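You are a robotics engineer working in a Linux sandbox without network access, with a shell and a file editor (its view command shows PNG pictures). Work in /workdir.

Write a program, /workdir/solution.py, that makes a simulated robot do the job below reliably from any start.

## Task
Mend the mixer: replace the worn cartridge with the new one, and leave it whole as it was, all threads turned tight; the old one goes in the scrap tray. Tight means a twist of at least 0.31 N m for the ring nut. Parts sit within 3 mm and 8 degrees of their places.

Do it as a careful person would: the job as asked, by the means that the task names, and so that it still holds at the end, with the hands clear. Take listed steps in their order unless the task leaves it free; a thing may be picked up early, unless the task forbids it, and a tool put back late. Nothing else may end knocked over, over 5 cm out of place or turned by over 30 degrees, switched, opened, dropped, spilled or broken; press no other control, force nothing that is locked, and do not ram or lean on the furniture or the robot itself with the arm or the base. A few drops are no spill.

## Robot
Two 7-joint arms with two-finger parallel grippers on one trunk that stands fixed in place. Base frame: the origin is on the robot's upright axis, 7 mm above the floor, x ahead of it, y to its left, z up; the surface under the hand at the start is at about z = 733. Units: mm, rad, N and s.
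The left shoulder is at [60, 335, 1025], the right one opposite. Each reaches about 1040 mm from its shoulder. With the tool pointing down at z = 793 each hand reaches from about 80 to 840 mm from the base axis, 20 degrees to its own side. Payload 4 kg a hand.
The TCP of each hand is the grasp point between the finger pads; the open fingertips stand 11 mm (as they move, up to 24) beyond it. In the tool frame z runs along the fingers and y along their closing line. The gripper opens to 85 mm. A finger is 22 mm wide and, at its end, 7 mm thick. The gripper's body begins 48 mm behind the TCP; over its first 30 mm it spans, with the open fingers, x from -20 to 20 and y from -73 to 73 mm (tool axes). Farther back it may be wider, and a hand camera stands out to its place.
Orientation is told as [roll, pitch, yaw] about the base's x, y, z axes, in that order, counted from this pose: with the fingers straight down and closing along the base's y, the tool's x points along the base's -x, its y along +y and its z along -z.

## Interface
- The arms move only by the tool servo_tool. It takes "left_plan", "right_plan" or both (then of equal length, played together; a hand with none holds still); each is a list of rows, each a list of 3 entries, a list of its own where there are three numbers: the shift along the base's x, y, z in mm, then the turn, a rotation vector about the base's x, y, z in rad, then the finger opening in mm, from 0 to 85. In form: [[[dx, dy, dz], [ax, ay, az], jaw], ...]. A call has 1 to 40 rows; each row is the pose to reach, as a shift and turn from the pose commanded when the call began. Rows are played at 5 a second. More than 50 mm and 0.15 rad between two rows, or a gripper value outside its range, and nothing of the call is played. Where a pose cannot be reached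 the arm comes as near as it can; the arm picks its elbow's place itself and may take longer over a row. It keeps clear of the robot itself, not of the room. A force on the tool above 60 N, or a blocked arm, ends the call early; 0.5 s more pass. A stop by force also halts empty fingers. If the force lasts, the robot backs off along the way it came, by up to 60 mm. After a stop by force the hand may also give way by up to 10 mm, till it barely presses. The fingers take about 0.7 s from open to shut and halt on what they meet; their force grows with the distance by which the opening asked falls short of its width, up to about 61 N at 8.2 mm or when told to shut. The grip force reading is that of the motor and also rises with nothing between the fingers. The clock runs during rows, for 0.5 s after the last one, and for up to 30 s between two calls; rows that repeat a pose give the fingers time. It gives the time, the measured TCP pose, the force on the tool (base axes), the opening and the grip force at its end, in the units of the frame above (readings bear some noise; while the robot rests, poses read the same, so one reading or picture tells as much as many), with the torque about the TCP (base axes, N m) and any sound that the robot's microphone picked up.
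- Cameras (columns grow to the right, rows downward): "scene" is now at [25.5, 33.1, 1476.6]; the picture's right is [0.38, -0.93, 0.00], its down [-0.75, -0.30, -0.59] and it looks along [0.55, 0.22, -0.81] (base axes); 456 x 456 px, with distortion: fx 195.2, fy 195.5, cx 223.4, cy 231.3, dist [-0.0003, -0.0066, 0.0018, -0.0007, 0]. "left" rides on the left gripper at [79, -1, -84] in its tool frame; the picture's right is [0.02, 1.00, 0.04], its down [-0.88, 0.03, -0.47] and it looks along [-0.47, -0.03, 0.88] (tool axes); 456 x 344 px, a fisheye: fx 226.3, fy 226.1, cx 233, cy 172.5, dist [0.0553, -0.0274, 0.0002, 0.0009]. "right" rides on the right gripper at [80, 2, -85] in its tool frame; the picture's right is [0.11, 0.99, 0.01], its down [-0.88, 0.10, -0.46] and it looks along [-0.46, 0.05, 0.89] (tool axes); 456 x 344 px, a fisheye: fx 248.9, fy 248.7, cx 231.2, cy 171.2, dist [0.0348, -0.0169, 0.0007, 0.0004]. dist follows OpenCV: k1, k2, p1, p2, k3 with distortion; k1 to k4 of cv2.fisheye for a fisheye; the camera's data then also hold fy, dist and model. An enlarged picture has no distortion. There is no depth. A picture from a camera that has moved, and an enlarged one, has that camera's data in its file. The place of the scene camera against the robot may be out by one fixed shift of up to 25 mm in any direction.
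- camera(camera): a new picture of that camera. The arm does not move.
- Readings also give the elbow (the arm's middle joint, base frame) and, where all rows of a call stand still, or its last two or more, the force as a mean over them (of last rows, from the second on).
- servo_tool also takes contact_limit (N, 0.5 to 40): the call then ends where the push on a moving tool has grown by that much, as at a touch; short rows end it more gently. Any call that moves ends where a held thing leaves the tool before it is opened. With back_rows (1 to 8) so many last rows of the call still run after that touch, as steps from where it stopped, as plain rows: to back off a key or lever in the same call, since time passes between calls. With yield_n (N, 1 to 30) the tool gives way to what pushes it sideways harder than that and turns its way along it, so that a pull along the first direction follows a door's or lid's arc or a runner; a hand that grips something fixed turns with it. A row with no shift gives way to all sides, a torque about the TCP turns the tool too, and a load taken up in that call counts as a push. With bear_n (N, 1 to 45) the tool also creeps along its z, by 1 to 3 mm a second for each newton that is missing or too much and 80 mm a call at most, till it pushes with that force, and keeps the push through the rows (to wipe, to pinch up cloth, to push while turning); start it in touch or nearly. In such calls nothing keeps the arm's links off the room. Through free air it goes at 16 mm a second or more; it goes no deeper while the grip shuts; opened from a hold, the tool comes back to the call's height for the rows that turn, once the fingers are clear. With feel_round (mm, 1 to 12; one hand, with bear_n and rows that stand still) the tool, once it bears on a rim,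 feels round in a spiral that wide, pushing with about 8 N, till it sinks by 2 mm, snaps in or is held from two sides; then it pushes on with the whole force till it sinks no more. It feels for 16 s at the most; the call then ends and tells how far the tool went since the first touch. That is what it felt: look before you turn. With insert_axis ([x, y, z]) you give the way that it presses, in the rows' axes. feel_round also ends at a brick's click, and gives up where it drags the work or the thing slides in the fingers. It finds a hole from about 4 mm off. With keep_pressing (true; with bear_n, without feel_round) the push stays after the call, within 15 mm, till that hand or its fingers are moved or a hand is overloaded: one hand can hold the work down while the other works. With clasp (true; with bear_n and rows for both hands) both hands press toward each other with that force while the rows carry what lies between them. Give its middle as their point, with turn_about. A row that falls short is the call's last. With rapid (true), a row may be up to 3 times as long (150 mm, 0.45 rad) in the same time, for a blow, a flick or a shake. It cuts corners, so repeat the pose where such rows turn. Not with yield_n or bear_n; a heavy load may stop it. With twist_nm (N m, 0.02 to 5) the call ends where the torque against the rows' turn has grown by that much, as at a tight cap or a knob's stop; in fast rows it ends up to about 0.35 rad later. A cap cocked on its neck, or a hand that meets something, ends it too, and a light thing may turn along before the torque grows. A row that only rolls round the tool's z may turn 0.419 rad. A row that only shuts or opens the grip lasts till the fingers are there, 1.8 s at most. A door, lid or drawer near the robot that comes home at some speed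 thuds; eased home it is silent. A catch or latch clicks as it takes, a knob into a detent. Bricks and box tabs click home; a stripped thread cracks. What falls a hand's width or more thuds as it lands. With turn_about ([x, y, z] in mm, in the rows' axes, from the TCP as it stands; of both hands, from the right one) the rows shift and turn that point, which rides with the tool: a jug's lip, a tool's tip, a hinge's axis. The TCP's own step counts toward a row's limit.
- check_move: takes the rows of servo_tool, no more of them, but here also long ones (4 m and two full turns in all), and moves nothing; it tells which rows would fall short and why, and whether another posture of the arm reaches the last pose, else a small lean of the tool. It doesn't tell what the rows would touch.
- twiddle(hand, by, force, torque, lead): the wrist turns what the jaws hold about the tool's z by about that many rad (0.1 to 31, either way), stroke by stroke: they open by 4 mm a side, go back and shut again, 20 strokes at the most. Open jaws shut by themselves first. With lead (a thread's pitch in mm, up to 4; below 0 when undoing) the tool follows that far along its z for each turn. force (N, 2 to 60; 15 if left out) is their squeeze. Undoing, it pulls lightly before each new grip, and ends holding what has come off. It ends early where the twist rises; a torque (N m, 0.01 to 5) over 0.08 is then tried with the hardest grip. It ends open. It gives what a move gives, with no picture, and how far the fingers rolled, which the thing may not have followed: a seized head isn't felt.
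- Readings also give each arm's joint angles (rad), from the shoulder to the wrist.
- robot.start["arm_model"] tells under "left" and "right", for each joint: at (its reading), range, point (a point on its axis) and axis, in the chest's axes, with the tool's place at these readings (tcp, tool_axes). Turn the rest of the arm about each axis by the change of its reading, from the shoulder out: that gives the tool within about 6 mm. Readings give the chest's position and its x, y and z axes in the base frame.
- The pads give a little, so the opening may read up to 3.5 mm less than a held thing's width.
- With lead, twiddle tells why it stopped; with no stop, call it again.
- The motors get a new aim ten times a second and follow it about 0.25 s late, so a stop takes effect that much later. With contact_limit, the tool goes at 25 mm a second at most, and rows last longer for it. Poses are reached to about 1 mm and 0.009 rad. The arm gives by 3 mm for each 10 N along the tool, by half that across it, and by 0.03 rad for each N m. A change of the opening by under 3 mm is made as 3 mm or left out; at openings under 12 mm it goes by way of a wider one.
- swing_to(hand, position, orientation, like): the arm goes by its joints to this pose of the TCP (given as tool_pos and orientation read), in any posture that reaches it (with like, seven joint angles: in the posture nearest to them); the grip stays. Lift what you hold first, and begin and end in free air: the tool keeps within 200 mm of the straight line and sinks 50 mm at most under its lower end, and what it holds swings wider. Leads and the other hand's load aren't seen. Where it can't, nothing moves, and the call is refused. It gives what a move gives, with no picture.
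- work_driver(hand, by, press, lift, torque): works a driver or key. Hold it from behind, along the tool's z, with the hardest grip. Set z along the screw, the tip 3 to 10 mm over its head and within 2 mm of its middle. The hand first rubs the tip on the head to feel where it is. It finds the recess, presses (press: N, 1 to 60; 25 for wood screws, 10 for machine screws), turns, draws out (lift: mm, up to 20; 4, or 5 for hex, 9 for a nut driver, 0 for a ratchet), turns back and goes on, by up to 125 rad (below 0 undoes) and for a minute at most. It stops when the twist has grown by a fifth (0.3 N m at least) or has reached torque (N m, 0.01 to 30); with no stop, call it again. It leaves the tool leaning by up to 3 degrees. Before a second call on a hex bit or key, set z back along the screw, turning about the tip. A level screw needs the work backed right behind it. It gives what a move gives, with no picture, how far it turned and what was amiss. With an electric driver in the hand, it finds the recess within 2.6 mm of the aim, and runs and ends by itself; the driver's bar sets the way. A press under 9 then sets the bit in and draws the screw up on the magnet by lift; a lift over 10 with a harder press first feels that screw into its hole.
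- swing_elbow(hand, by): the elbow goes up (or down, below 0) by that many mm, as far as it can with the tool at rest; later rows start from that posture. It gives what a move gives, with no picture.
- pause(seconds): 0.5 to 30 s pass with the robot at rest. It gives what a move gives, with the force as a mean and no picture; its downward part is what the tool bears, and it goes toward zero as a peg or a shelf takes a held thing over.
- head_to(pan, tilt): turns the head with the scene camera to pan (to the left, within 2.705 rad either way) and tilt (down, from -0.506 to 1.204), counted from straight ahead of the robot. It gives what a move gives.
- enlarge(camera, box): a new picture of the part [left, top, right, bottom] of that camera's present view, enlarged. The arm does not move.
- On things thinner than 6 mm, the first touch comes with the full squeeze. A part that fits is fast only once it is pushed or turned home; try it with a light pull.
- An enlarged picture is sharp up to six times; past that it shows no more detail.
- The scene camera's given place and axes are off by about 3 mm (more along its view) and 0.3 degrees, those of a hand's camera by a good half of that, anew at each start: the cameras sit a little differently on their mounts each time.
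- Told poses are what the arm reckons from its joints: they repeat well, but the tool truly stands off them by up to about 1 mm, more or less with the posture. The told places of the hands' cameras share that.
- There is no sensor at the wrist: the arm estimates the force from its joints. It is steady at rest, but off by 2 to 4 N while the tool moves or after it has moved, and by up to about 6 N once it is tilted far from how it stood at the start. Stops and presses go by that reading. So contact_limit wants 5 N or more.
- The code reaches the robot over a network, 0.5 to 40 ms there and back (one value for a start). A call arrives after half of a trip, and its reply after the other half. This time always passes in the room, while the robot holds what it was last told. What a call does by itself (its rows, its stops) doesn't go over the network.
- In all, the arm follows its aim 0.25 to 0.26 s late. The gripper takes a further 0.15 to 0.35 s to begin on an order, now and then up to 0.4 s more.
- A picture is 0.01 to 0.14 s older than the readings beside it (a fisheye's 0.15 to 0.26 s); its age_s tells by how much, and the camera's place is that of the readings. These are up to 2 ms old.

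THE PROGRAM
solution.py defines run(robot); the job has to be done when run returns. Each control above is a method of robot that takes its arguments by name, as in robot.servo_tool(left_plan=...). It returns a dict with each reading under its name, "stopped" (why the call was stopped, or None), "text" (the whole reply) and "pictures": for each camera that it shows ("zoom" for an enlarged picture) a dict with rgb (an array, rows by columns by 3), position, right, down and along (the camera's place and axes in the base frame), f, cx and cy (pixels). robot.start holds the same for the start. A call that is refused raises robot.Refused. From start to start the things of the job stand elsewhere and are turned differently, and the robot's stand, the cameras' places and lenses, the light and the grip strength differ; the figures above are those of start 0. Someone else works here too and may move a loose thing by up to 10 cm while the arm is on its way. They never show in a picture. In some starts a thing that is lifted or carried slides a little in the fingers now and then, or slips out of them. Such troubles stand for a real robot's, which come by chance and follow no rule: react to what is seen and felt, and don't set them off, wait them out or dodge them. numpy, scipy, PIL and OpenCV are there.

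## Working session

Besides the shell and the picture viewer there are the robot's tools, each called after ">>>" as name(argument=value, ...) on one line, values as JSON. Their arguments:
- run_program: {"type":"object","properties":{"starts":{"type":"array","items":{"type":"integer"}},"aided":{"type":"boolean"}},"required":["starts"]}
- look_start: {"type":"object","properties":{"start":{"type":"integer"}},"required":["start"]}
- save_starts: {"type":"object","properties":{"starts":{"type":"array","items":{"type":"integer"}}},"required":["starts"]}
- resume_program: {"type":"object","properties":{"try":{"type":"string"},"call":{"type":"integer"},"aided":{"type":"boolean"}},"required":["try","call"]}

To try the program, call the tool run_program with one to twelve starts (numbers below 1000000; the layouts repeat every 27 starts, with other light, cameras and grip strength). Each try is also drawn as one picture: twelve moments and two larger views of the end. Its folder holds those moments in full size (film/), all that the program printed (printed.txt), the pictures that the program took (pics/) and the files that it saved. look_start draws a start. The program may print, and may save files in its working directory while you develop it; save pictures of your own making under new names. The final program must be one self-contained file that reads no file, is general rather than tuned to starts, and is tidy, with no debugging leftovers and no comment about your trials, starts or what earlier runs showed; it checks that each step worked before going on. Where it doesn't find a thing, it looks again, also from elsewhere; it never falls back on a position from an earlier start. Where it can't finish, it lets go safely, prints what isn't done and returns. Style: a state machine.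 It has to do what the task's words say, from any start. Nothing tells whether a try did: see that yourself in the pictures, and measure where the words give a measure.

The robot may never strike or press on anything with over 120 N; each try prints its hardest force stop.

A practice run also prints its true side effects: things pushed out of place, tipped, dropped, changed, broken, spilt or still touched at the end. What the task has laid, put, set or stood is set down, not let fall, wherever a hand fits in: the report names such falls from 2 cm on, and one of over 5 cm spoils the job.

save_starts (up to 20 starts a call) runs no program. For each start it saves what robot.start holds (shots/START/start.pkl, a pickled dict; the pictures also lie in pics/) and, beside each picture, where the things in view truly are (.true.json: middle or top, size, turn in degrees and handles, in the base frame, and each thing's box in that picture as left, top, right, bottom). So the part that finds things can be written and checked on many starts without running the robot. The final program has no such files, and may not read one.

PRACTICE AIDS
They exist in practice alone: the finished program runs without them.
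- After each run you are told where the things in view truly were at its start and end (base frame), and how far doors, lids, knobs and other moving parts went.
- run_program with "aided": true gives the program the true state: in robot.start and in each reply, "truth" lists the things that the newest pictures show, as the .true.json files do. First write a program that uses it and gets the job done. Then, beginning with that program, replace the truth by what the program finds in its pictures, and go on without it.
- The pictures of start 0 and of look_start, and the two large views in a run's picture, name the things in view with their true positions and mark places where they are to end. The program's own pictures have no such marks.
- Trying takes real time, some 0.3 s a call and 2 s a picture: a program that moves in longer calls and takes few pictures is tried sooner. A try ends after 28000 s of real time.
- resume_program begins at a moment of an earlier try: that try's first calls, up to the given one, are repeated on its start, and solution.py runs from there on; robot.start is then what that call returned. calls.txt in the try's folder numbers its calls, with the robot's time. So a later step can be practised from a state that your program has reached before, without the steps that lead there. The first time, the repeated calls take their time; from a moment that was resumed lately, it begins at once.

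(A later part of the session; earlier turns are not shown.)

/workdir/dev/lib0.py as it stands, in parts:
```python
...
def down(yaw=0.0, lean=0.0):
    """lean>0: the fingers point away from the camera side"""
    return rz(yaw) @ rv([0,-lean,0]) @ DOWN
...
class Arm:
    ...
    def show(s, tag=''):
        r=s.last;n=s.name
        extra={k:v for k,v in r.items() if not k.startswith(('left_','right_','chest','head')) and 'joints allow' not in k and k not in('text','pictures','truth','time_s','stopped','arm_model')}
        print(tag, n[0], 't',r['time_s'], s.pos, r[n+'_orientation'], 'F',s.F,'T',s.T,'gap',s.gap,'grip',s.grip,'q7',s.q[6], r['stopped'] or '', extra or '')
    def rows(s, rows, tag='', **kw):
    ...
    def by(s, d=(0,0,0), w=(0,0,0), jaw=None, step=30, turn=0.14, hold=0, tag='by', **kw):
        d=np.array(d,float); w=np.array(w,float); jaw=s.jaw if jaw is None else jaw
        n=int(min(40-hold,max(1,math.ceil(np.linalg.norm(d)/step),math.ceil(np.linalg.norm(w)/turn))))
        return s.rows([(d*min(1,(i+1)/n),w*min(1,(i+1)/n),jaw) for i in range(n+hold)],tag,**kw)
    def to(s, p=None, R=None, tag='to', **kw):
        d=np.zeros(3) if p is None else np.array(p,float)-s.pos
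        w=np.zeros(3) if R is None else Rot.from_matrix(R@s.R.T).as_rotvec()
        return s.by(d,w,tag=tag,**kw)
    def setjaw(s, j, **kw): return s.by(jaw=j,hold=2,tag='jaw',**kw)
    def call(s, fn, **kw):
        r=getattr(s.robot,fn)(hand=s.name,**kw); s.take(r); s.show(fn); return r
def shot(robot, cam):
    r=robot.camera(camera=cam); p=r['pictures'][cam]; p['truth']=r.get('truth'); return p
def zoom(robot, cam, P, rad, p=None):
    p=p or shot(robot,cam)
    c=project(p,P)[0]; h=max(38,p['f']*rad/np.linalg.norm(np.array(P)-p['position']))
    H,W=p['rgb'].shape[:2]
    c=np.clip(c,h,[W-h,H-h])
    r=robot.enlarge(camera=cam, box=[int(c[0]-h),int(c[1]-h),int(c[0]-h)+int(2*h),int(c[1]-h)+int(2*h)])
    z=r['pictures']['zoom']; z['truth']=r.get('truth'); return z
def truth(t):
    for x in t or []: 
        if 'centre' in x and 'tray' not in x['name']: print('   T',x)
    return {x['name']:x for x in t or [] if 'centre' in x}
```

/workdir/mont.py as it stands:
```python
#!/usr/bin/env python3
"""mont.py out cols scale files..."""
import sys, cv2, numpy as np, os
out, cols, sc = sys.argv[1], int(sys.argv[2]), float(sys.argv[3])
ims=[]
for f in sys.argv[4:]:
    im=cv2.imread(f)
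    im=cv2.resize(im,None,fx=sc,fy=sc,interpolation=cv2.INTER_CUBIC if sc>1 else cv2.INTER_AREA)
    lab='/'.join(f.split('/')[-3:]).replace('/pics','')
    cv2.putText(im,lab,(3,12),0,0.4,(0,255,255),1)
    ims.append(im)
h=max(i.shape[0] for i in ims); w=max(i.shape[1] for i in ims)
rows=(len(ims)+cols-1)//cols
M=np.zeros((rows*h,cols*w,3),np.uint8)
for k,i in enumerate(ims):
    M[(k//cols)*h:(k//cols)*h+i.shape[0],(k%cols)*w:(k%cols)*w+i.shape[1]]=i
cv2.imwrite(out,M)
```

View /workdir/tmp/a.png

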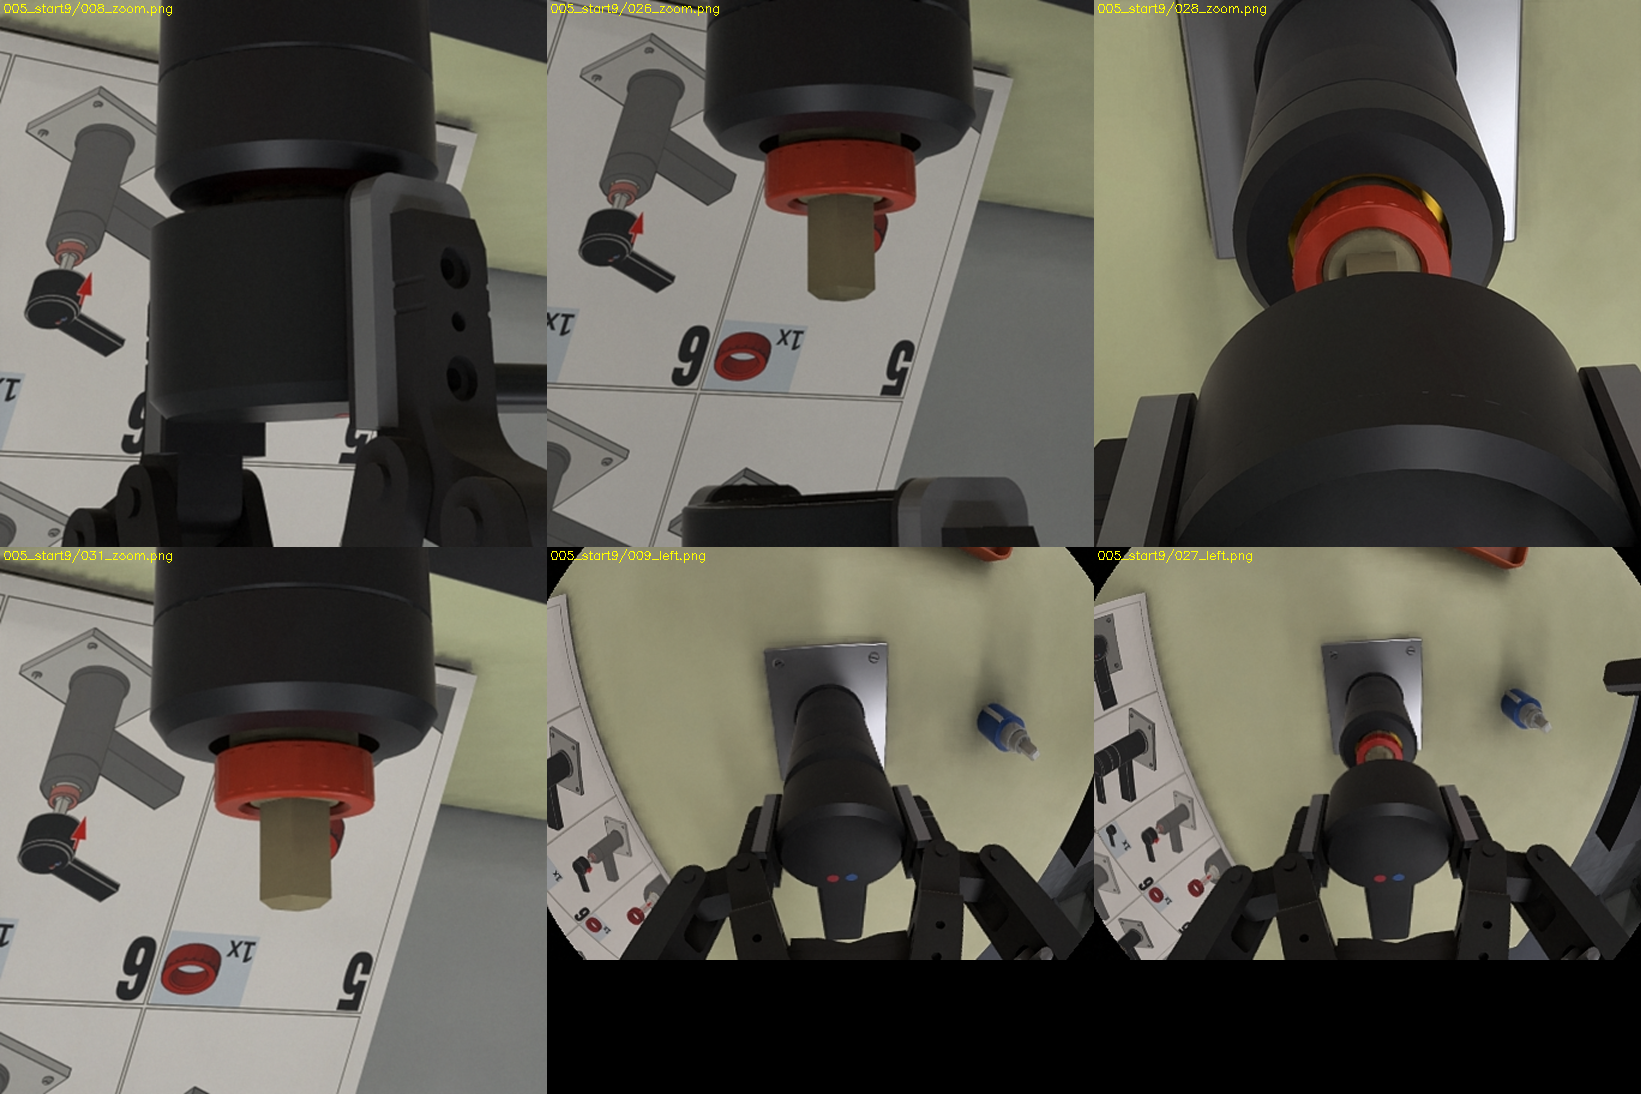

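```bash
cd /workdir && grep -v "^   T" runs/005*/printed.txt | cut -c1-150; python3 - <<'EOF'
import re
s=open('/workdir/dev/lib0.py').read()
s=s.replace("LOG=[]","""import builtins
def print(*a):
    with open('log.txt','a') as f: builtins.print(*a,file=f)""")
s=s.replace("""        if 'centre' in x and 'tray' not in x['name']: print('   T',x)""","""        if 'centre' in x and 'tray' not in x['name'] and 'leaflet' not in x['name'] and SEEN.get(x['name'])!=x:
            print('   T',x['name'],x['centre'],x['yaw'],x['tilt'],x['foot_top_z'],{k:v for k,v in x.items() if k not in ('name','centre','yaw','tilt','foot_top_z')}); SEEN[x['name']]=x""").replace("def truth(t):","SEEN={}\ndef truth(t):")
open('/workdir/dev/lib0.py','w').write(s)
EOF
cat > dev/e1.py <<'EOF'
def run(robot):
    L,Rr=Arm(robot,'left'),Arm(robot,'right')
    c=np.array([626,112.]); yaw=np.radians(88); tz=740.4
    # look under the lever
    L.to([626,112,985],down(yaw))
    Rr.to([c[0]-60,c[1]-45,975],down(0.65,1.7))
    zoom(robot,'right',[c[0],c[1],965],35)
    Rr.to([c[0]-120,c[1]-90,892],down(0.65,0.6))
    L.to([500,330,930],down(yaw))
    L.to([500,330,tz+32],down(yaw))
    L.by([0,0,-14],step=2,contact_limit=6)
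    truth(shot(robot,'left')['truth'])
    L.setjaw(70)
    L.by([0,0,60])
    truth(zoom(robot,'left',[500,340,tz+20],70)['truth'])
    L.to([500,330,920])
    L.to([c[0],c[1],920],down(yaw))
    zoom(robot,'left',[c[0],c[1],865],30)
    L.to([c[0],c[1],858.5+24],down(yaw),jaw=45,step=10)
    L.setjaw(20)
    zoom(robot,'right',[c[0],c[1],865],30)
    for i in range(7):
        L.by([0,0,2])
    L.by([0,0,25],step=8)
    truth(zoom(robot,'left',[c[0],c[1],885],30)['truth'])
    L.to([500,240,930])
    truth(zoom(robot,'right',[c[0],c[1],865],30)['truth'])
    L.to([500,240,tz+32],down(yaw))
    L.by([0,0,-14],step=2,contact_limit=6)
    L.setjaw(45)
    L.by([0,0,30])
    truth(zoom(robot,'left',[500,240,tz+5],20)['truth'])
    L.to([500,240,920])
    L.to([c[0],c[1],920],down(yaw),jaw=70)
    zoom(robot,'left',[c[0],c[1],865],30)
    L.to([c[0],c[1],838+22],down(yaw),jaw=70,step=10)
    L.setjaw(45)
    zoom(robot,'right',[c[0],c[1],850],40)
    for i in range(3):
        L.by([0,0,2])
    truth(zoom(robot,'right',[c[0],c[1],850],40)['truth'])
EOF
cat dev/lib0.py dev/e1.py > solution.py
```

```text
to l t 3.0 [626.1 112.4 932. ] [0.0, -0.002, 1.539] F [1.4 0.  1.5] T [ 0.12  0.33 -0.17] gap 85.2 grip 0.1 q7 0.937  
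to r t 5.4 [506.   22.4 892.4] [-0.007, -0.602, 0.656] F [0.6 0.1 0.4] T [-0.08  0.24 -0.2 ] gap 85.2 grip 0.1 q7 2.014  
to l t 6.7 [625.4 112.  879.7] [0.002, -0.002, 1.536] F [1.5 0.1 2.2] T [ 0.    0.24 -0.03] gap 70.4 grip 0.1 q7 0.899  
jaw l t 8.5 [625.8 112.2 879.7] [0.0, -0.002, 1.537] F [1.7 0.5 2.1] T [ 0.06  0.32 -0.06] gap 50.8 grip 54.9 q7 0.899  
jaw l t 9.6 [625.8 112.2 879.7] [0.0, -0.002, 1.537] F [1.9 0.5 2.1] T [ 0.06  0.34 -0.07] gap 50.8 grip 54.9 q7 0.899  
by l t 10.4 [626.  112.2 880.5] [0.002, -0.002, 1.537] F [ 2.2  0.2 -0.3] T [ 0.06  0.28 -0.13] gap 50.8 grip 54.1 q7 0.899  
by l t 11.1 [625.9 112.4 883.6] [0.002, -0.002, 1.537] F [2.1 0.  0. ] T [ 0.2   0.36 -0.18] gap 50.8 grip 54.6 q7 0.902  
by l t 11.9 [625.9 112.2 885.3] [0.0, -0.002, 1.537] F [ 1.8 -0.2 -0.6] T [ 0.16  0.33 -0.11] gap 50.8 grip 54.3 q7 0.902  
by l t 12.6 [625.7 112.2 887.3] [0.002, -0.002, 1.537] F [ 2.2 -0.3 -0.7] T [ 0.32  0.36 -0.06] gap 50.8 grip 54.9 q7 0.904  
by l t 13.3 [625.9 112.1 889.5] [0.0, -0.002, 1.537] F [ 1.9 -0.3 -1. ] T [ 0.1   0.39 -0.25] gap 50.8 grip 54.1 q7 0.906  
by l t 14.1 [625.7 112.3 891.2] [0.0, -0.002, 1.537] F [ 1.7 -0.4 -1. ] T [ 0.24  0.46 -0.18] gap 50.8 grip 54.8 q7 0.906  
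by l t 14.8 [625.8 112.3 893.2] [0.0, -0.002, 1.537] F [ 1.7 -0.4 -1. ] T [ 0.26  0.45 -0.19] gap 50.8 grip 53.9 q7 0.908  
by l t 15.5 [626.  112.1 895.7] [0.0, -0.002, 1.537] F [ 1.1 -0.5 -0.7] T [ 0.23  0.27 -0.1 ] gap 50.8 grip 54.5 q7 0.909  
by l t 16.2 [625.9 112.1 900.9] [0.0, -0.002, 1.537] F [ 1.2 -0.2 -0.1] T [ 0.05  0.32 -0.12] gap 50.8 grip 54.2 q7 0.913  
by l t 17.0 [625.8 112.1 905.7] [0.0, 0.0, 1.537] F [ 1.2  0.5 -1.8] T [-0.01  0.18 -0.02] gap 50.8 grip 54.3 q7 0.916  
by l t 17.7 [625.8 112.4 910.7] [0.002, -0.002, 1.537] F [ 1.3  0.5 -1.1] T [-0.05  0.21 -0.06] gap 50.8 grip 54.6 q7 0.918  
by l t 18.4 [625.8 111.1 915.9] [0.0, -0.002, 1.537] F [ 1.   0.3 -1. ] T [-0.09  0.24 -0.04] gap 50.8 grip 54.4 q7 0.922  
by l t 19.2 [625.4 111.3 930.7] [0.002, -0.002, 1.537] F [ 1.9  0.5 -2.3] T [-0.01  0.35  0.01] gap 50.8 grip 54.6 q7 0.93  
by l t 21.0 [625.8 281.7 931.6] [0.0, 0.0, 1.536] F [ 0.7 -1.3 -1.1] T [ 0.24  0.19 -0.03] gap 50.8 grip 53.9 q7 1.162  
```

>>> resume_program(try="005_start9", call=28, aided=true)

```text
start 9: the program ran to its end; ended at 70 s after 53 calls; force stops 0; side effects: mixer dome is still touched; picture: runs/006_start9/film.png
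truly, at the start (base frame, mm): new cartridge middle [475.0, 128.0, 776.0], turned -49.0 degrees; mixer lever middle [627.0, 143.0, 874.0], turned -92.0 degrees; dome cover middle [626.0, 112.0, 846.0], turned -92.0 degrees; scrap tray top [529.0, -93.0, 744.0], turned -111.0 degrees; scrap tray middle [529.0, -93.0, 754.0], turned -111.0 degrees
truly, at the end (base frame, mm): new cartridge middle [475.0, 128.0, 776.0], turned -49.0 degrees; stop ring middle [500.0, 240.0, 745.0], turned -92.0 degrees; mixer lever middle [501.0, 359.0, 756.0], turned -92.0 degrees; ring nut middle [626.0, 112.0, 844.0], turned -92.0 degrees; dome cover middle [626.0, 112.0, 852.0], turned -92.0 degrees; worn cartridge middle [626.0, 111.0, 848.0], turned -92.0 degrees; scrap tray top [529.0, -93.0, 744.0], turned -111.0 degrees; scrap tray middle [529.0, -93.0, 754.0], turned -111.0 degrees; tap leaflet middle [971.0, 166.0, 882.0], turned -91.0 degrees
```

```bash
cd /workdir; ls runs/006*; cut -c1-220 runs/006*/log.txt; python3 mont.py tmp/a.png 4 1 $(ls runs/006*/pics/*zoom.png)
```

```text
calls.txt
film
film.png
log.txt
pics
printed.txt
solution.py
to l t 22.8 [626.1 111.9 983.9] [0.002, 0.0, 1.532] F [ 0.5  0.3 -0.9] T [-0.04  0.32  0.  ] gap 50.8 grip 54.5 q7 0.977  
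to r t 25.8 [565.8  66.7 975.2] [-3.129, -1.442, -2.499] F [ 1.8 -1.9 -0.9] T [-0.03 -0.17  0.34] gap 85.2 grip 0.2 q7 2.41  
to r t 28.8 [506.8  22.5 892.6] [-0.002, -0.602, 0.647] F [ 1.1  0.1 -0.4] T [-0.07  0.27 -0.13] gap 85.2 grip 0.1 q7 1.264  
to l t 31.1 [499.9 330.3 930.8] [0.0, 0.003, 1.53] F [ 1.7 -0.9  0. ] T [ 0.09  0.35 -0.06] gap 50.8 grip 54.0 q7 1.189  
to l t 32.9 [500.2 329.8 772.1] [-0.003, 0.0, 1.541] F [ 0.6 -1.7 -0.9] T [0.3  0.18 0.01] gap 50.8 grip 54.3 q7 0.972  
by l t 35.0 [500.  329.6 761.5] [-0.002, 0.0, 1.541] F [ 1.4 -1.   2.5] T [ 0.06  0.33 -0.02] gap 50.8 grip 54.4 q7 0.96 stopped in row 7 (left hand): the force on the tool changed by as much as was asked; the commanded 
   T new cartridge [475.0, 128.0, 776.0] -49.0 0 [740.0, 812.0] {'size': [36.0, 33.0, 71.0]}
   T stop ring [626.0, 112.0, 863.0] -92.0 0 [858.0, 867.0] {'size': [27.0, 27.0, 9.0]}
   T mixer lever [501.0, 360.0, 756.0] -92.0 3 [738.0, 774.0] {'size': [113.0, 51.0, 30.0]}
   T dome cover [626.0, 112.0, 846.0] -92.0 0 [836.0, 857.0] {'size': [50.0, 50.0, 21.0]}
   T worn cartridge [626.0, 111.0, 848.0] -92.0 0 [812.0, 883.0] {'size': [36.0, 33.0, 71.0]}
jaw l t 36.6 [500.  329.6 761.6] [-0.002, 0.0, 1.541] F [ 1.4 -1.   1.9] T [ 0.07  0.29 -0.02] gap 70.0 grip 0.1 q7 0.96  
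by l t 37.7 [500.  329.7 821.8] [-0.003, 0.0, 1.541] F [ 2.7  0.5 -1. ] T [ 0.11  0.49 -0.01] gap 70.0 grip 0.0 q7 1.044  
   T mixer lever [501.0, 359.0, 756.0] -92.0 0 [741.0, 771.0] {'size': [113.0, 51.0, 30.0]}
to l t 39.0 [499.8 330.7 919.9] [-0.003, 0.0, 1.541] F [ 1.  -1.3 -0.2] T [ 0.3   0.2  -0.09] gap 70.0 grip 0.2 q7 1.171  
to l t 41.5 [625.7 111.6 919.8] [0.0, 0.0, 1.541] F [0.2 0.6 0.9] T [ 0.15  0.08 -0.06] gap 70.0 grip 0.1 q7 0.923  
to l t 42.9 [626.5 111.5 882.2] [0.0, -0.002, 1.531] F [ 1.4 -0.3  2.1] T [0.21 0.38 0.22] gap 44.8 grip 0.1 q7 0.915  
jaw l t 45.1 [626.4 111.5 883. ] [0.0, 0.0, 1.531] F [ 1.5 -0.7  3.8] T [0.17 0.32 0.11] gap 26.8 grip 47.6 q7 0.915  
by l t 45.9 [626.4 112.  883.9] [0.002, -0.002, 1.531] F [ 1.3 -0.6  1.3] T [0.22 0.34 0.07] gap 26.8 grip 48.2 q7 0.915  
by l t 46.7 [626.2 111.8 886.5] [0.0, -0.002, 1.531] F [ 1.3 -0.2  0. ] T [ 0.32  0.3  -0.04] gap 26.8 grip 48.6 q7 0.916  
by l t 47.4 [626.5 111.9 888.6] [0.0, -0.002, 1.531] F [ 1.4 -0.5  0. ] T [0.19 0.32 0.02] gap 26.8 grip 47.8 q7 0.918  
by l t 48.1 [626.5 111.6 890.7] [0.0, 0.0, 1.531] F [ 1.1 -0.4  0.7] T [0.04 0.26 0.04] gap 26.8 grip 47.3 q7 0.92  
by l t 48.9 [626.6 111.6 892.8] [0.0, 0.0, 1.531] F [ 1.3 -0.6  0.8] T [ 0.23  0.28 -0.18] gap 26.8 grip 48.2 q7 0.922  
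by l t 49.6 [626.3 111.7 895.2] [0.0, 0.0, 1.531] F [ 1.7 -0.4  0.4] T [ 0.19  0.36 -0.08] gap 26.8 grip 47.9 q7 0.922  
by l t 50.3 [626.3 111.8 896.3] [0.0, -0.002, 1.531] F [ 1.9 -0.7  0. ] T [ 0.23  0.43 -0.06] gap 26.8 grip 47.7 q7 0.923  
by l t 51.8 [626.4 111.6 921.4] [0.0, -0.002, 1.531] F [ 1.7  0.5 -0.4] T [0.06 0.39 0.  ] gap 26.8 grip 47.4 q7 0.939  
   T stop ring [627.0, 112.0, 901.0] -92.0 0 [897.0, 905.0] {'size': [27.0, 27.0, 9.0]}
   T ring nut [626.0, 112.0, 844.0] -92.0 0 [838.0, 851.0] {'size': [45.0, 45.0, 13.0]}
to l t 53.8 [500.2 240.4 930.7] [-0.002, 0.0, 1.531] F [ 2.8 -0.4  0.3] T [ 0.13  0.42 -0.06] gap 26.8 grip 47.9 q7 0.995  
   T stop ring [500.0, 240.0, 910.0] -92.0 0 [906.0, 915.0] {'size': [27.0, 27.0, 9.0]}
to l t 55.6 [499.7 239.6 771.5] [0.0, 0.0, 1.531] F [2.3 0.  0.6] T [0.07 0.48 0.09] gap 26.8 grip 47.7 q7 0.799  
by l t 57.4 [500.  240.4 765.1] [0.0, -0.002, 1.531] F [ 0.4 -0.2  0.7] T [ 0.17  0.08 -0.03] gap 26.8 grip 47.8 q7 0.794 stopped in row 6 (left hand): the force on the tool changed by as much as was asked; the commanded
jaw l t 58.9 [500.  240.4 765.1] [0.0, -0.002, 1.531] F [ 0.5 -0.2  0.4] T [ 0.17  0.07 -0.03] gap 44.8 grip 0.0 q7 0.794  
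by l t 59.8 [500.1 240.5 795.3] [0.0, -0.002, 1.531] F [ 1.  -1.8 -0.5] T [ 0.34  0.17 -0.11] gap 44.8 grip 0.2 q7 0.833  
   T stop ring [500.0, 240.0, 745.0] -92.0 0 [740.0, 749.0] {'size': [27.0, 27.0, 9.0]}
to l t 61.5 [499.3 239.2 920.4] [-0.002, -0.002, 1.531] F [ 2.1  0.  -0.7] T [ 0.09  0.36 -0.08] gap 44.8 grip 0.0 q7 0.984  
to l t 63.4 [626.1 112.  919.6] [0.003, -0.002, 1.539] F [ 1.4 -1.   1.4] T [ 0.23  0.37 -0.06] gap 70.8 grip 0.0 q7 0.937  
to l t 65.2 [626.  112.  859.6] [0.003, 0.0, 1.539] F [2.  0.6 0.7] T [-0.01  0.31  0.06] gap 70.8 grip 0.1 q7 0.894  
jaw l t 67.4 [626.  111.9 859.7] [0.003, 0.0, 1.539] F [1.9 0.7 0.6] T [0.03 0.27 0.06] gap 50.4 grip 31.6 q7 0.894  
by l t 68.2 [626.  111.9 859.7] [0.005, 0.0, 1.539] F [ 3.   0.2 -3.7] T [0.01 0.26 0.06] gap 50.4 grip 31.9 q7 0.894  
by l t 68.9 [626.1 112.  864. ] [0.005, 0.0, 1.539] F [ 1.9  0.2 -1.1] T [ 0.03  0.34 -0.02] gap 50.4 grip 32.5 q7 0.897  {'heard': 'pop'}
by l t 69.7 [625.9 111.9 865.4] [0.003, 0.0, 1.539] F [ 1.9  0.6 -0.8] T [0.1  0.31 0.11] gap 50.4 grip 31.8 q7 0.897  
   T dome cover [626.0, 112.0, 852.0] -92.0 0 [841.0, 862.0] {'size': [50.0, 50.0, 21.0]}
```

View /workdir/tmp/a.png

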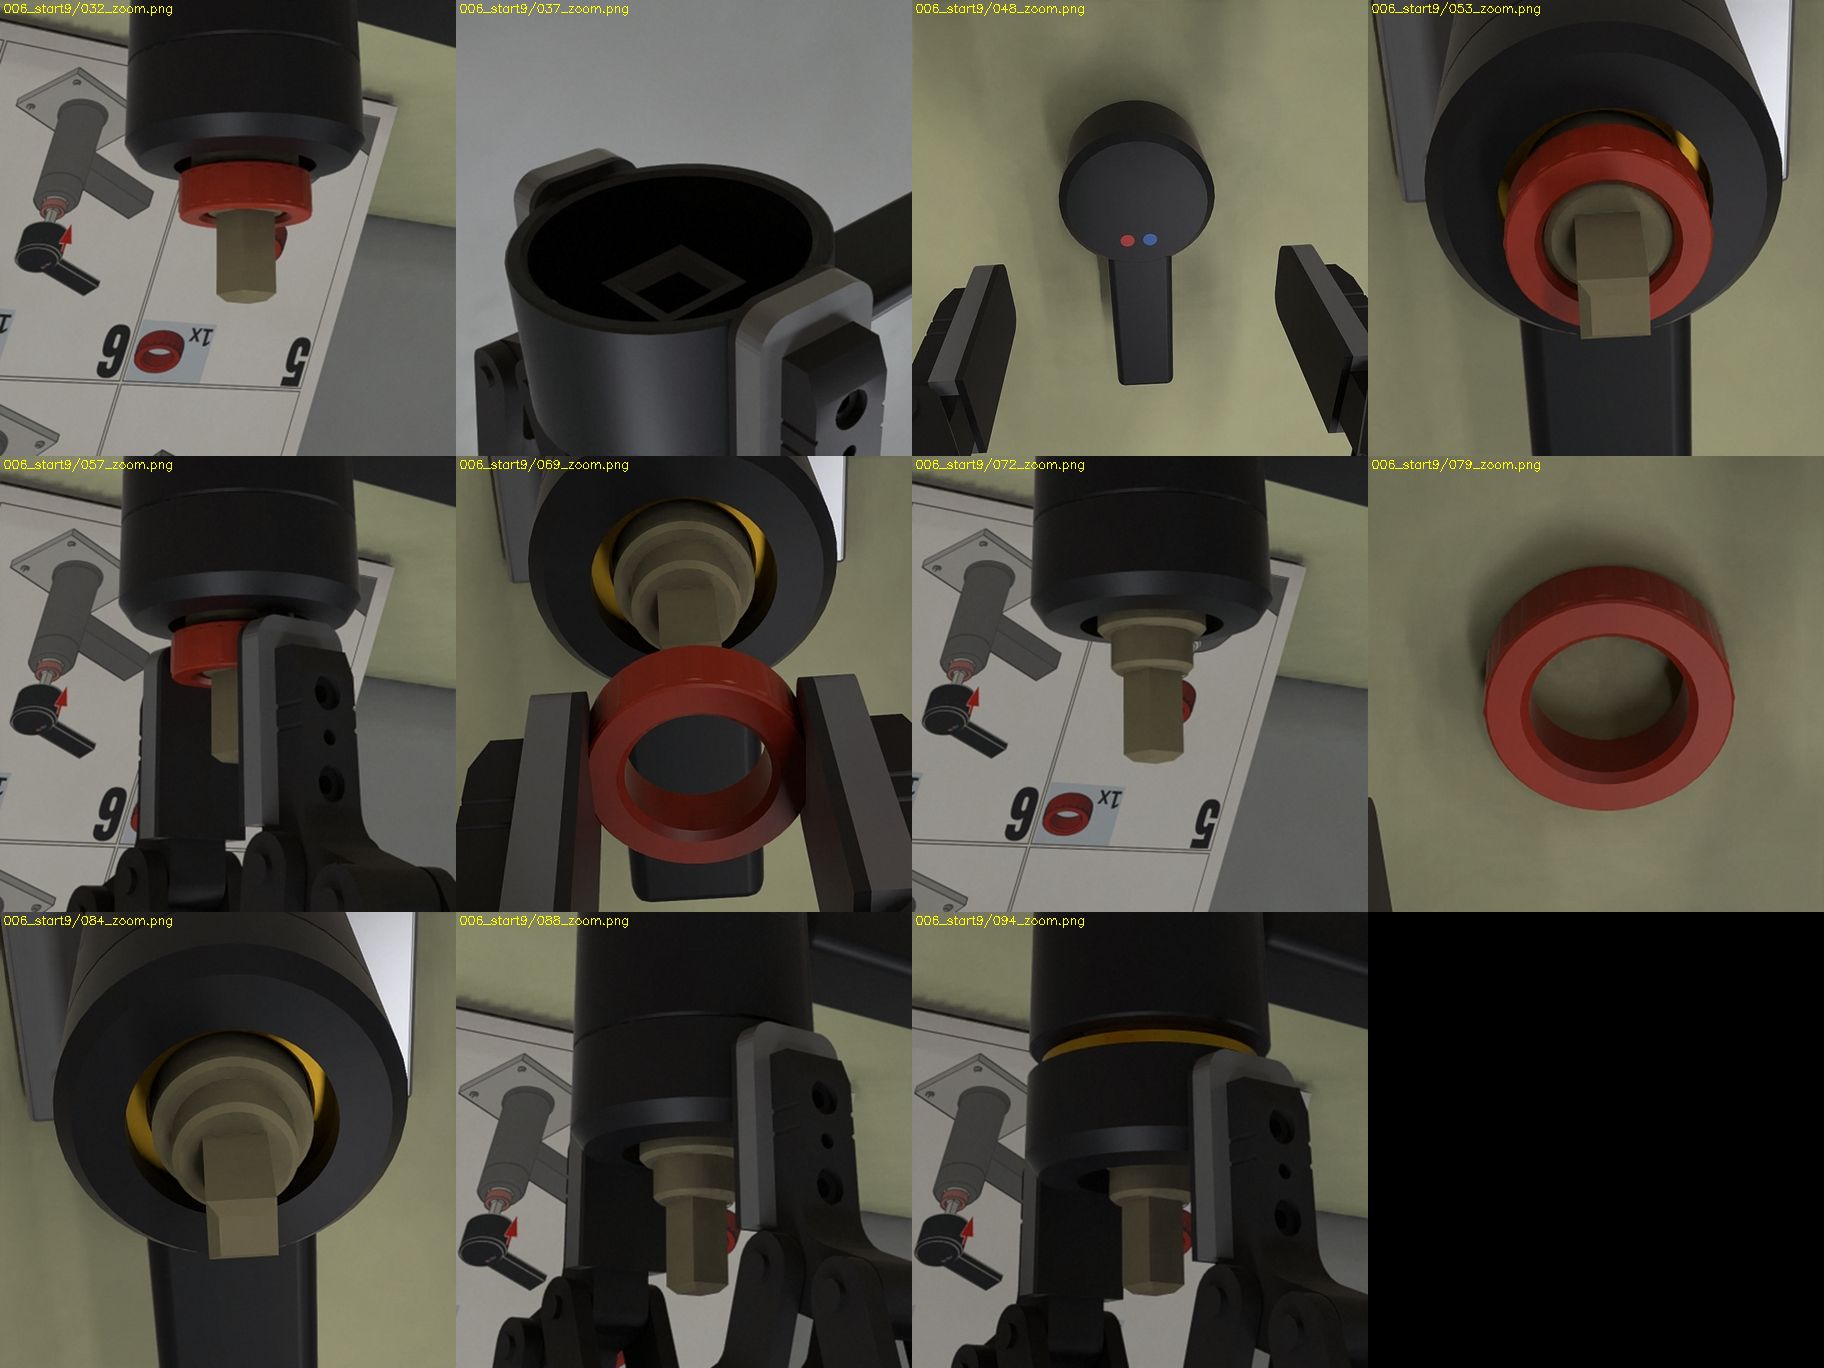

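```bash
cd /workdir && tail -2 runs/006*/calls.txt; grep stopped runs/006*/log.txt | head -1 | cut -c120-; cat > dev/e1.py <<'EOF'
def run(robot):
    L,Rr=Arm(robot,'left'),Arm(robot,'right'); L.jaw=45
    c=np.array([626,112.]); yaw=np.radians(88); tz=740.4
    L.to([c[0],c[1],925],down(yaw),step=10)
    L.to([590,290,925])
    L.to([590,290,tz+32],down(yaw))
    L.by([0,0,-14],step=2,contact_limit=6)
    L.setjaw(70)
    L.by([0,0,40])
    truth(zoom(robot,'left',[590,290,tz+10],35)['truth'])
    L.to([590,290,925])
    L.to([c[0],c[1],920],down(yaw),jaw=70)
    zoom(robot,'left',[c[0],c[1],855],30)
    zoom(robot,'right',[c[0],c[1],850],30)
    L.to([c[0],c[1],838+23],down(yaw),jaw=60,step=10)
    L.setjaw(0)
    for i in range(3):
        L.by(w=[0,0,0.05])
    r=L.call('twiddle',by=-6.28,force=40,lead=-1.5)
    print(r['text'].split('\n')[0:1], [x for x in r['text'].split('\n') if not x.startswith(('left_','right_','chest'))])
    truth(zoom(robot,'right',[c[0],c[1],850],30)['truth'])
EOF
cat dev/lib0.py dev/e1.py > solution.py
```

```text
80 69.7 s camera
81 69.7 s enlarge
6 stopped in row 7 (left hand): the force on the tool changed by as much as was asked; the commanded pose now lies on the row's line, as far along as the tool got {'stopped in row 7 (left hand)': "the force on the tool changed by as much as was asked; the commanded pose now lies on the row's line, as far along as the tool got"}
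```

>>> resume_program(try="006_start9", call=81, aided=true)

```text
start 9: the program ran to its end; ended at 118 s after 22 calls; force stops 0; side effects: the hand isn't clear of mixer worn; mixer nut was turned back after it was tightened; picture: runs/007_start9/film.png
truly, at the start (base frame, mm): new cartridge middle [475.0, 128.0, 776.0], turned -49.0 degrees; mixer lever middle [627.0, 143.0, 874.0], turned -92.0 degrees; dome cover middle [626.0, 112.0, 846.0], turned -92.0 degrees; scrap tray top [529.0, -93.0, 744.0], turned -111.0 degrees; scrap tray middle [529.0, -93.0, 754.0], turned -111.0 degrees
truly, at the end (base frame, mm): new cartridge middle [475.0, 128.0, 776.0], turned -49.0 degrees; stop ring middle [500.0, 240.0, 745.0], turned -92.0 degrees; mixer lever middle [501.0, 359.0, 756.0], turned -92.0 degrees; ring nut middle [626.0, 112.0, 846.0], turned -84.0 degrees; dome cover middle [591.0, 290.0, 751.0], turned -93.0 degrees; worn cartridge middle [626.0, 111.0, 848.0], turned -92.0 degrees; scrap tray top [529.0, -93.0, 744.0], turned -111.0 degrees; scrap tray middle [529.0, -93.0, 754.0], turned -111.0 degrees; tap leaflet middle [971.0, 166.0, 882.0], turned -91.0 degrees
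```

```bash
cd /workdir; cut -c1-700 runs/007*/log.txt; python3 mont.py tmp/a.png 4 0.8 $(ls runs/007*/pics/*zoom.png | tail -4);  tail -2 runs/007*/calls.txt
```

```text
to l t 71.4 [626.1 112.4 925.5] [0.005, 0.0, 1.539] F [ 1.7 -1.3  0.4] T [ 0.3   0.48 -0.12] gap 50.4 grip 31.9 q7 0.935  
to l t 73.4 [589.5 289.6 925.1] [0.002, 0.005, 1.536] F [ 1.4 -0.6 -0.2] T [ 0.05  0.36 -0.08] gap 50.4 grip 31.9 q7 1.147  
to l t 75.1 [590.7 289.7 771.9] [-0.001, 0.002, 1.538] F [ 2.1 -1.1  0.4] T [0.42 0.52 0.07] gap 50.4 grip 32.3 q7 1.028  
by l t 77.0 [591.3 290.1 764.7] [-0.001, 0.0, 1.536] F [ 1.9 -1.6  1.3] T [0.31 0.37 0.11] gap 50.4 grip 32.1 q7 1.025 stopped in row 7 (left hand): the force on the tool changed by as much as was asked; the commanded pose now lies on the row's line, as far along as the tool got {'stopped in row 7 (left hand)': "the force on the tool changed by as much as was asked; the commanded pose now lies on the row's line, as far along as the tool got"}
jaw l t 78.8 [591.4 290.2 764.7] [-0.001, 0.002, 1.536] F [ 2.1 -1.3  1.1] T [0.29 0.35 0.1 ] gap 70.4 grip 0.0 q7 1.025  
by l t 79.7 [590.8 290.7 805.1] [-0.003, 0.0, 1.538] F [ 1.1  0.2 -0.6] T [ 0.12  0.36 -0.1 ] gap 70.4 grip 0.1 q7 1.056  
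   T new cartridge [475.0, 128.0, 776.0] -49.0 0 [740.0, 812.0] {'size': [36.0, 33.0, 71.0]}
   T stop ring [500.0, 240.0, 745.0] -92.0 0 [740.0, 749.0] {'size': [27.0, 27.0, 9.0]}
   T mixer lever [501.0, 359.0, 756.0] -92.0 0 [741.0, 771.0] {'size': [113.0, 51.0, 30.0]}
   T dome cover [591.0, 290.0, 751.0] -93.0 0 [741.0, 761.0] {'size': [50.0, 50.0, 21.0]}
   T worn cartridge [626.0, 111.0, 848.0] -92.0 0 [812.0, 883.0] {'size': [36.0, 33.0, 71.0]}
to l t 81.2 [590.1 289.5 924.6] [-0.003, 0.002, 1.536] F [ 2.  -0.6  0.8] T [ 0.03  0.38 -0.22] gap 70.4 grip 0.0 q7 1.15  
to l t 83.2 [625.9 112.5 919.4] [0.0, -0.002, 1.538] F [ 0.2  0.2 -0.5] T [ 0.    0.18 -0.08] gap 70.4 grip 0.1 q7 0.93  
to l t 85.0 [626.1 112.1 860.9] [0.0, -0.002, 1.538] F [ 1.5 -1.1  1.8] T [0.38 0.26 0.08] gap 60.4 grip 0.0 q7 0.902  
jaw l t 86.7 [626.1 112.  861.4] [0.0, 0.0, 1.531] F [ 0.9 -0.2  3.9] T [0.25 0.53 0.03] gap 44.8 grip 53.4 q7 0.908  
by l t 87.5 [626.1 112.1 861.4] [0.0, 0.0, 1.581] F [ 2.5 -0.8  2.7] T [0.15 0.67 0.11] gap 44.8 grip 54.1 q7 0.862  
by l t 88.2 [626.  112.  861.4] [0.0, 0.0, 1.635] F [ 1.2 -0.5  2.9] T [ 0.11 -0.25  0.06] gap 44.8 grip 53.7 q7 0.815  
by l t 88.9 [626.  112.  861.4] [0.0, 0.0, 1.681] F [ 0.8 -0.7  2.6] T [ 0.01 -0.21  0.01] gap 44.8 grip 53.9 q7 0.773  
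twiddle l t 118.1 [626.  111.7 863.5] [0.011, 0.004, -1.457] F [ 1.  -0.5 -0.7] T [ 0.17  0.19 -0.06] gap 67.2 grip 0.0 q7 -1.95  {'fingers rolled': -6.283, 'strokes': 3}
['time_s: 118.1'] ['time_s: 118.1', 'head pan, tilt: [0.225, 0.929]', 'fingers rolled: -6.283', 'strokes: 3']
   T ring nut [626.0, 112.0, 846.0] -84.0 0 [839.0, 852.0] {'size': [45.0, 45.0, 13.0]}
102 118.1 s camera
103 118.2 s enlarge
```

View /workdir/tmp/a.png

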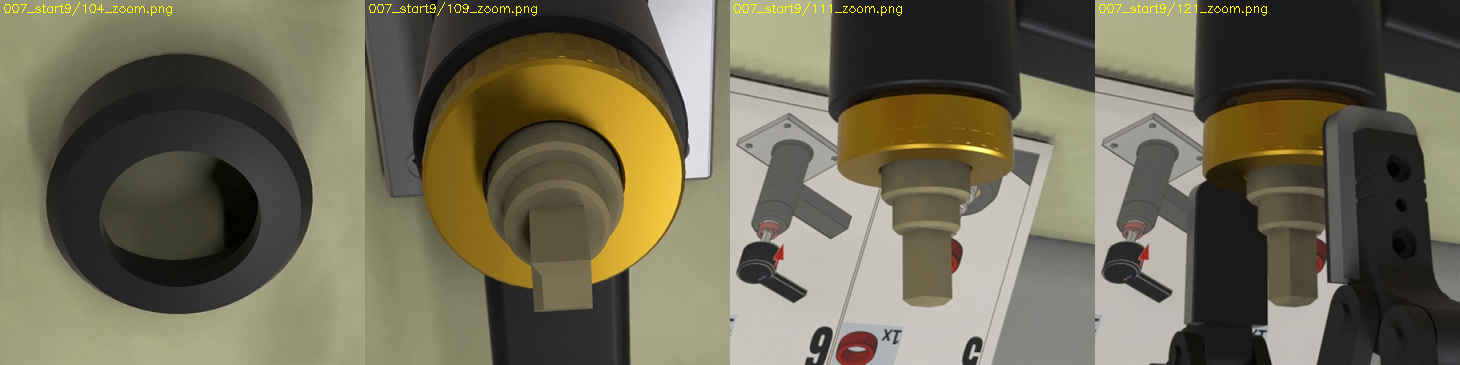

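```bash
cd /workdir && sed -i "s/r\['stopped'\] or '', extra or '')/(r['stopped'] or '')[:70], {k:v for k,v in extra.items() if not k.startswith('stopped')} or '')/" dev/lib0.py && cat > dev/e1.py <<'EOF'
def run(robot):
    L,Rr=Arm(robot,'left'),Arm(robot,'right')
    c=np.array([626,112.]); yaw=np.radians(88); tz=740.4
    r=L.call('twiddle',by=-25,force=40,lead=-1.5)
    truth(zoom(robot,'right',[c[0],c[1],850],30)['truth'])
    if L.gap>50: return
    L.jaw=38
    L.by([0,0,55],step=8)
    truth(zoom(robot,'right',[c[0],c[1],850],30)['truth'])
    L.to([570,210,925],down(yaw))
    L.to([570,210,tz+32],down(yaw))
    L.by([0,0,-14],step=2,contact_limit=6)
    L.setjaw(60)
    L.by([0,0,40])
    truth(zoom(robot,'left',[570,210,tz+10],35)['truth'])
    L.to([570,210,925])
    L.to([c[0],c[1],920],down(yaw),jaw=50)
    zoom(robot,'left',[c[0],c[1],855],30)
    L.to([c[0],c[1],849+24],down(yaw),jaw=40,step=10)
    L.setjaw(0)
    zoom(robot,'right',[c[0],c[1],850],30)
    for i in range(5):
        L.by([0,0,3])
    L.by([0,0,35],step=8)
    truth(zoom(robot,'right',[c[0],c[1],870],40)['truth'])
    zoom(robot,'left',[c[0],c[1],865],35)
    L.by([0,0,45],step=8)
    zoom(robot,'left',[c[0],c[1],845],30)
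    truth(zoom(robot,'right',[c[0],c[1],915],30)['truth'])
EOF
cat dev/lib0.py dev/e1.py > solution.py
```

```text
(no output)
```

>>> resume_program(try="007_start9", call=103, aided=true)

```text
start 9: the program ran to its end; ended at 195 s after 3 calls; force stops 0; side effects: the hand isn't clear of mixer worn; picture: runs/008_start9/film.png
truly, at the start (base frame, mm): new cartridge middle [475.0, 128.0, 776.0], turned -49.0 degrees; mixer lever middle [627.0, 143.0, 874.0], turned -92.0 degrees; dome cover middle [626.0, 112.0, 846.0], turned -92.0 degrees; scrap tray top [529.0, -93.0, 744.0], turned -111.0 degrees; scrap tray middle [529.0, -93.0, 754.0], turned -111.0 degrees
truly, at the end (base frame, mm): new cartridge middle [475.0, 128.0, 776.0], turned -49.0 degrees; stop ring middle [500.0, 240.0, 745.0], turned -92.0 degrees; mixer lever middle [501.0, 359.0, 756.0], turned -92.0 degrees; ring nut middle [626.0, 112.0, 848.0], turned -24.0 degrees; dome cover middle [591.0, 290.0, 751.0], turned -93.0 degrees; worn cartridge middle [626.0, 111.0, 848.0], turned -92.0 degrees; scrap tray top [529.0, -93.0, 744.0], turned -111.0 degrees; scrap tray middle [529.0, -93.0, 754.0], turned -111.0 degrees; tap leaflet middle [971.0, 166.0, 882.0], turned -91.0 degrees
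```

```bash
cd /workdir; cut -c1-400 runs/008*/log.txt; python3 mont.py tmp/a.png 4 0.9 $(ls runs/008*/pics/*zoom.png | tail -8);  tail -2 runs/008*/calls.txt
```

```text
twiddle l t 195.2 [626.3 111.6 867.5] [-0.009, 0.009, -0.415] F [ 0.7 -0.6  0. ] T [ 0.38  0.25 -0.02] gap 67.2 grip 0.1 q7 -2.801  {'fingers rolled': -13.614, 'strokes': 5}
   T new cartridge [475.0, 128.0, 776.0] -49.0 0 [740.0, 812.0] {'size': [36.0, 33.0, 71.0]}
   T stop ring [500.0, 240.0, 745.0] -92.0 0 [740.0, 749.0] {'size': [27.0, 27.0, 9.0]}
   T mixer lever [501.0, 359.0, 756.0] -92.0 0 [741.0, 771.0] {'size': [113.0, 51.0, 30.0]}
   T ring nut [626.0, 112.0, 848.0] -24.0 0 [841.0, 854.0] {'size': [45.0, 45.0, 13.0]}
   T dome cover [591.0, 290.0, 751.0] -93.0 0 [741.0, 761.0] {'size': [50.0, 50.0, 21.0]}
   T worn cartridge [626.0, 111.0, 848.0] -92.0 0 [812.0, 883.0] {'size': [36.0, 33.0, 71.0]}
105 195.2 s camera
106 195.2 s enlarge
```

View /workdir/tmp/a.png

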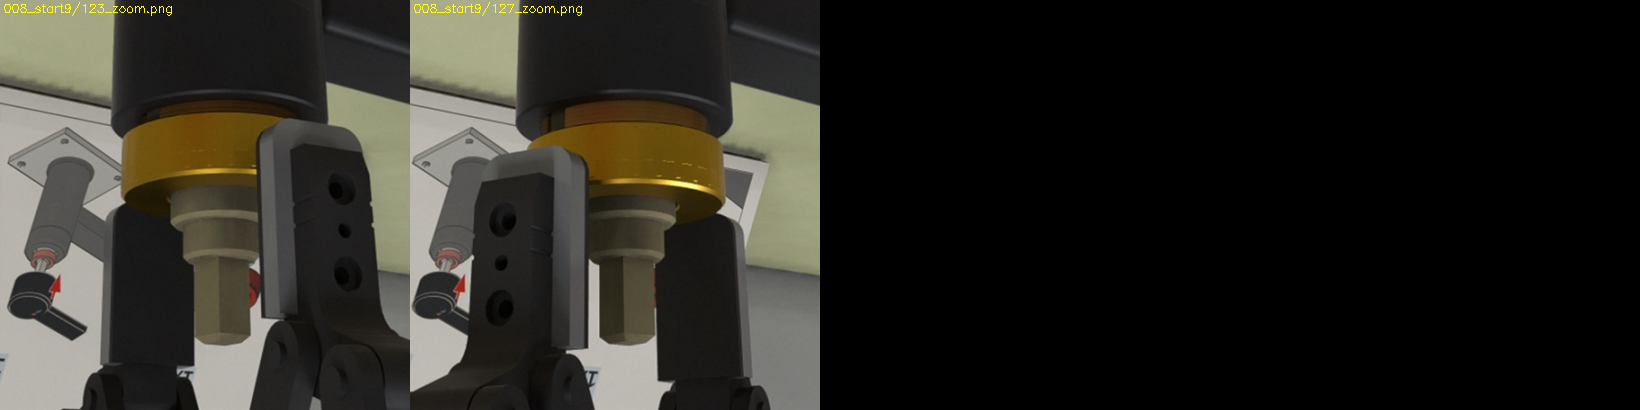

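```bash
cd /workdir && python3 - <<'EOF'
s=open('dev/e1.py').read()
a=s.index("    r=L.call('twiddle'"); b=s.index("    L.by([0,0,55],step=8)")
s=s[:a]+"""    L.to([c[0],c[1],864],down(-0.415),jaw=58)
    for k in range(12):
        L.by(w=[0,0,L.q[6]-1.6],turn=0.4,jaw=58)
        L.setjaw(0)
        L.by([0,0,0.6],w=[0,0,np.pi],turn=0.3)
        z=L.pos[2]
        L.by([0,0,4],step=2)
        truth(zoom(robot,'right',[c[0],c[1],850],30)['truth'])
        if L.pos[2]>z+3.2: break
        L.by([0,0,-4],step=2)
        L.setjaw(58)
"""+s[b:]
open('dev/e1.py','w').write(s)
EOF
cat dev/lib0.py dev/e1.py > solution.py
```

```text
(no output)
```

>>> resume_program(try="008_start9", call=106, aided=true)

```text
start 9: the program ran to its end; ended at 233 s after 40 calls; force stops 0; side effects: mixer worn is still touched; picture: runs/009_start9/film.png
truly, at the start (base frame, mm): new cartridge middle [475.0, 128.0, 776.0], turned -49.0 degrees; mixer lever middle [627.0, 143.0, 874.0], turned -92.0 degrees; dome cover middle [626.0, 112.0, 846.0], turned -92.0 degrees; scrap tray top [529.0, -93.0, 744.0], turned -111.0 degrees; scrap tray middle [529.0, -93.0, 754.0], turned -111.0 degrees
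truly, at the end (base frame, mm): new cartridge middle [475.0, 128.0, 776.0], turned -49.0 degrees; stop ring middle [500.0, 240.0, 745.0], turned -92.0 degrees; mixer lever middle [501.0, 359.0, 756.0], turned -92.0 degrees; ring nut middle [552.0, 215.0, 747.0], turned 162.0 degrees; dome cover middle [591.0, 290.0, 751.0], turned -93.0 degrees; worn cartridge middle [627.0, 111.0, 943.0], turned -92.0 degrees; scrap tray top [529.0, -93.0, 744.0], turned -111.0 degrees; scrap tray middle [529.0, -93.0, 754.0], turned -111.0 degrees; tap leaflet middle [971.0, 166.0, 882.0], turned -91.0 degrees
```

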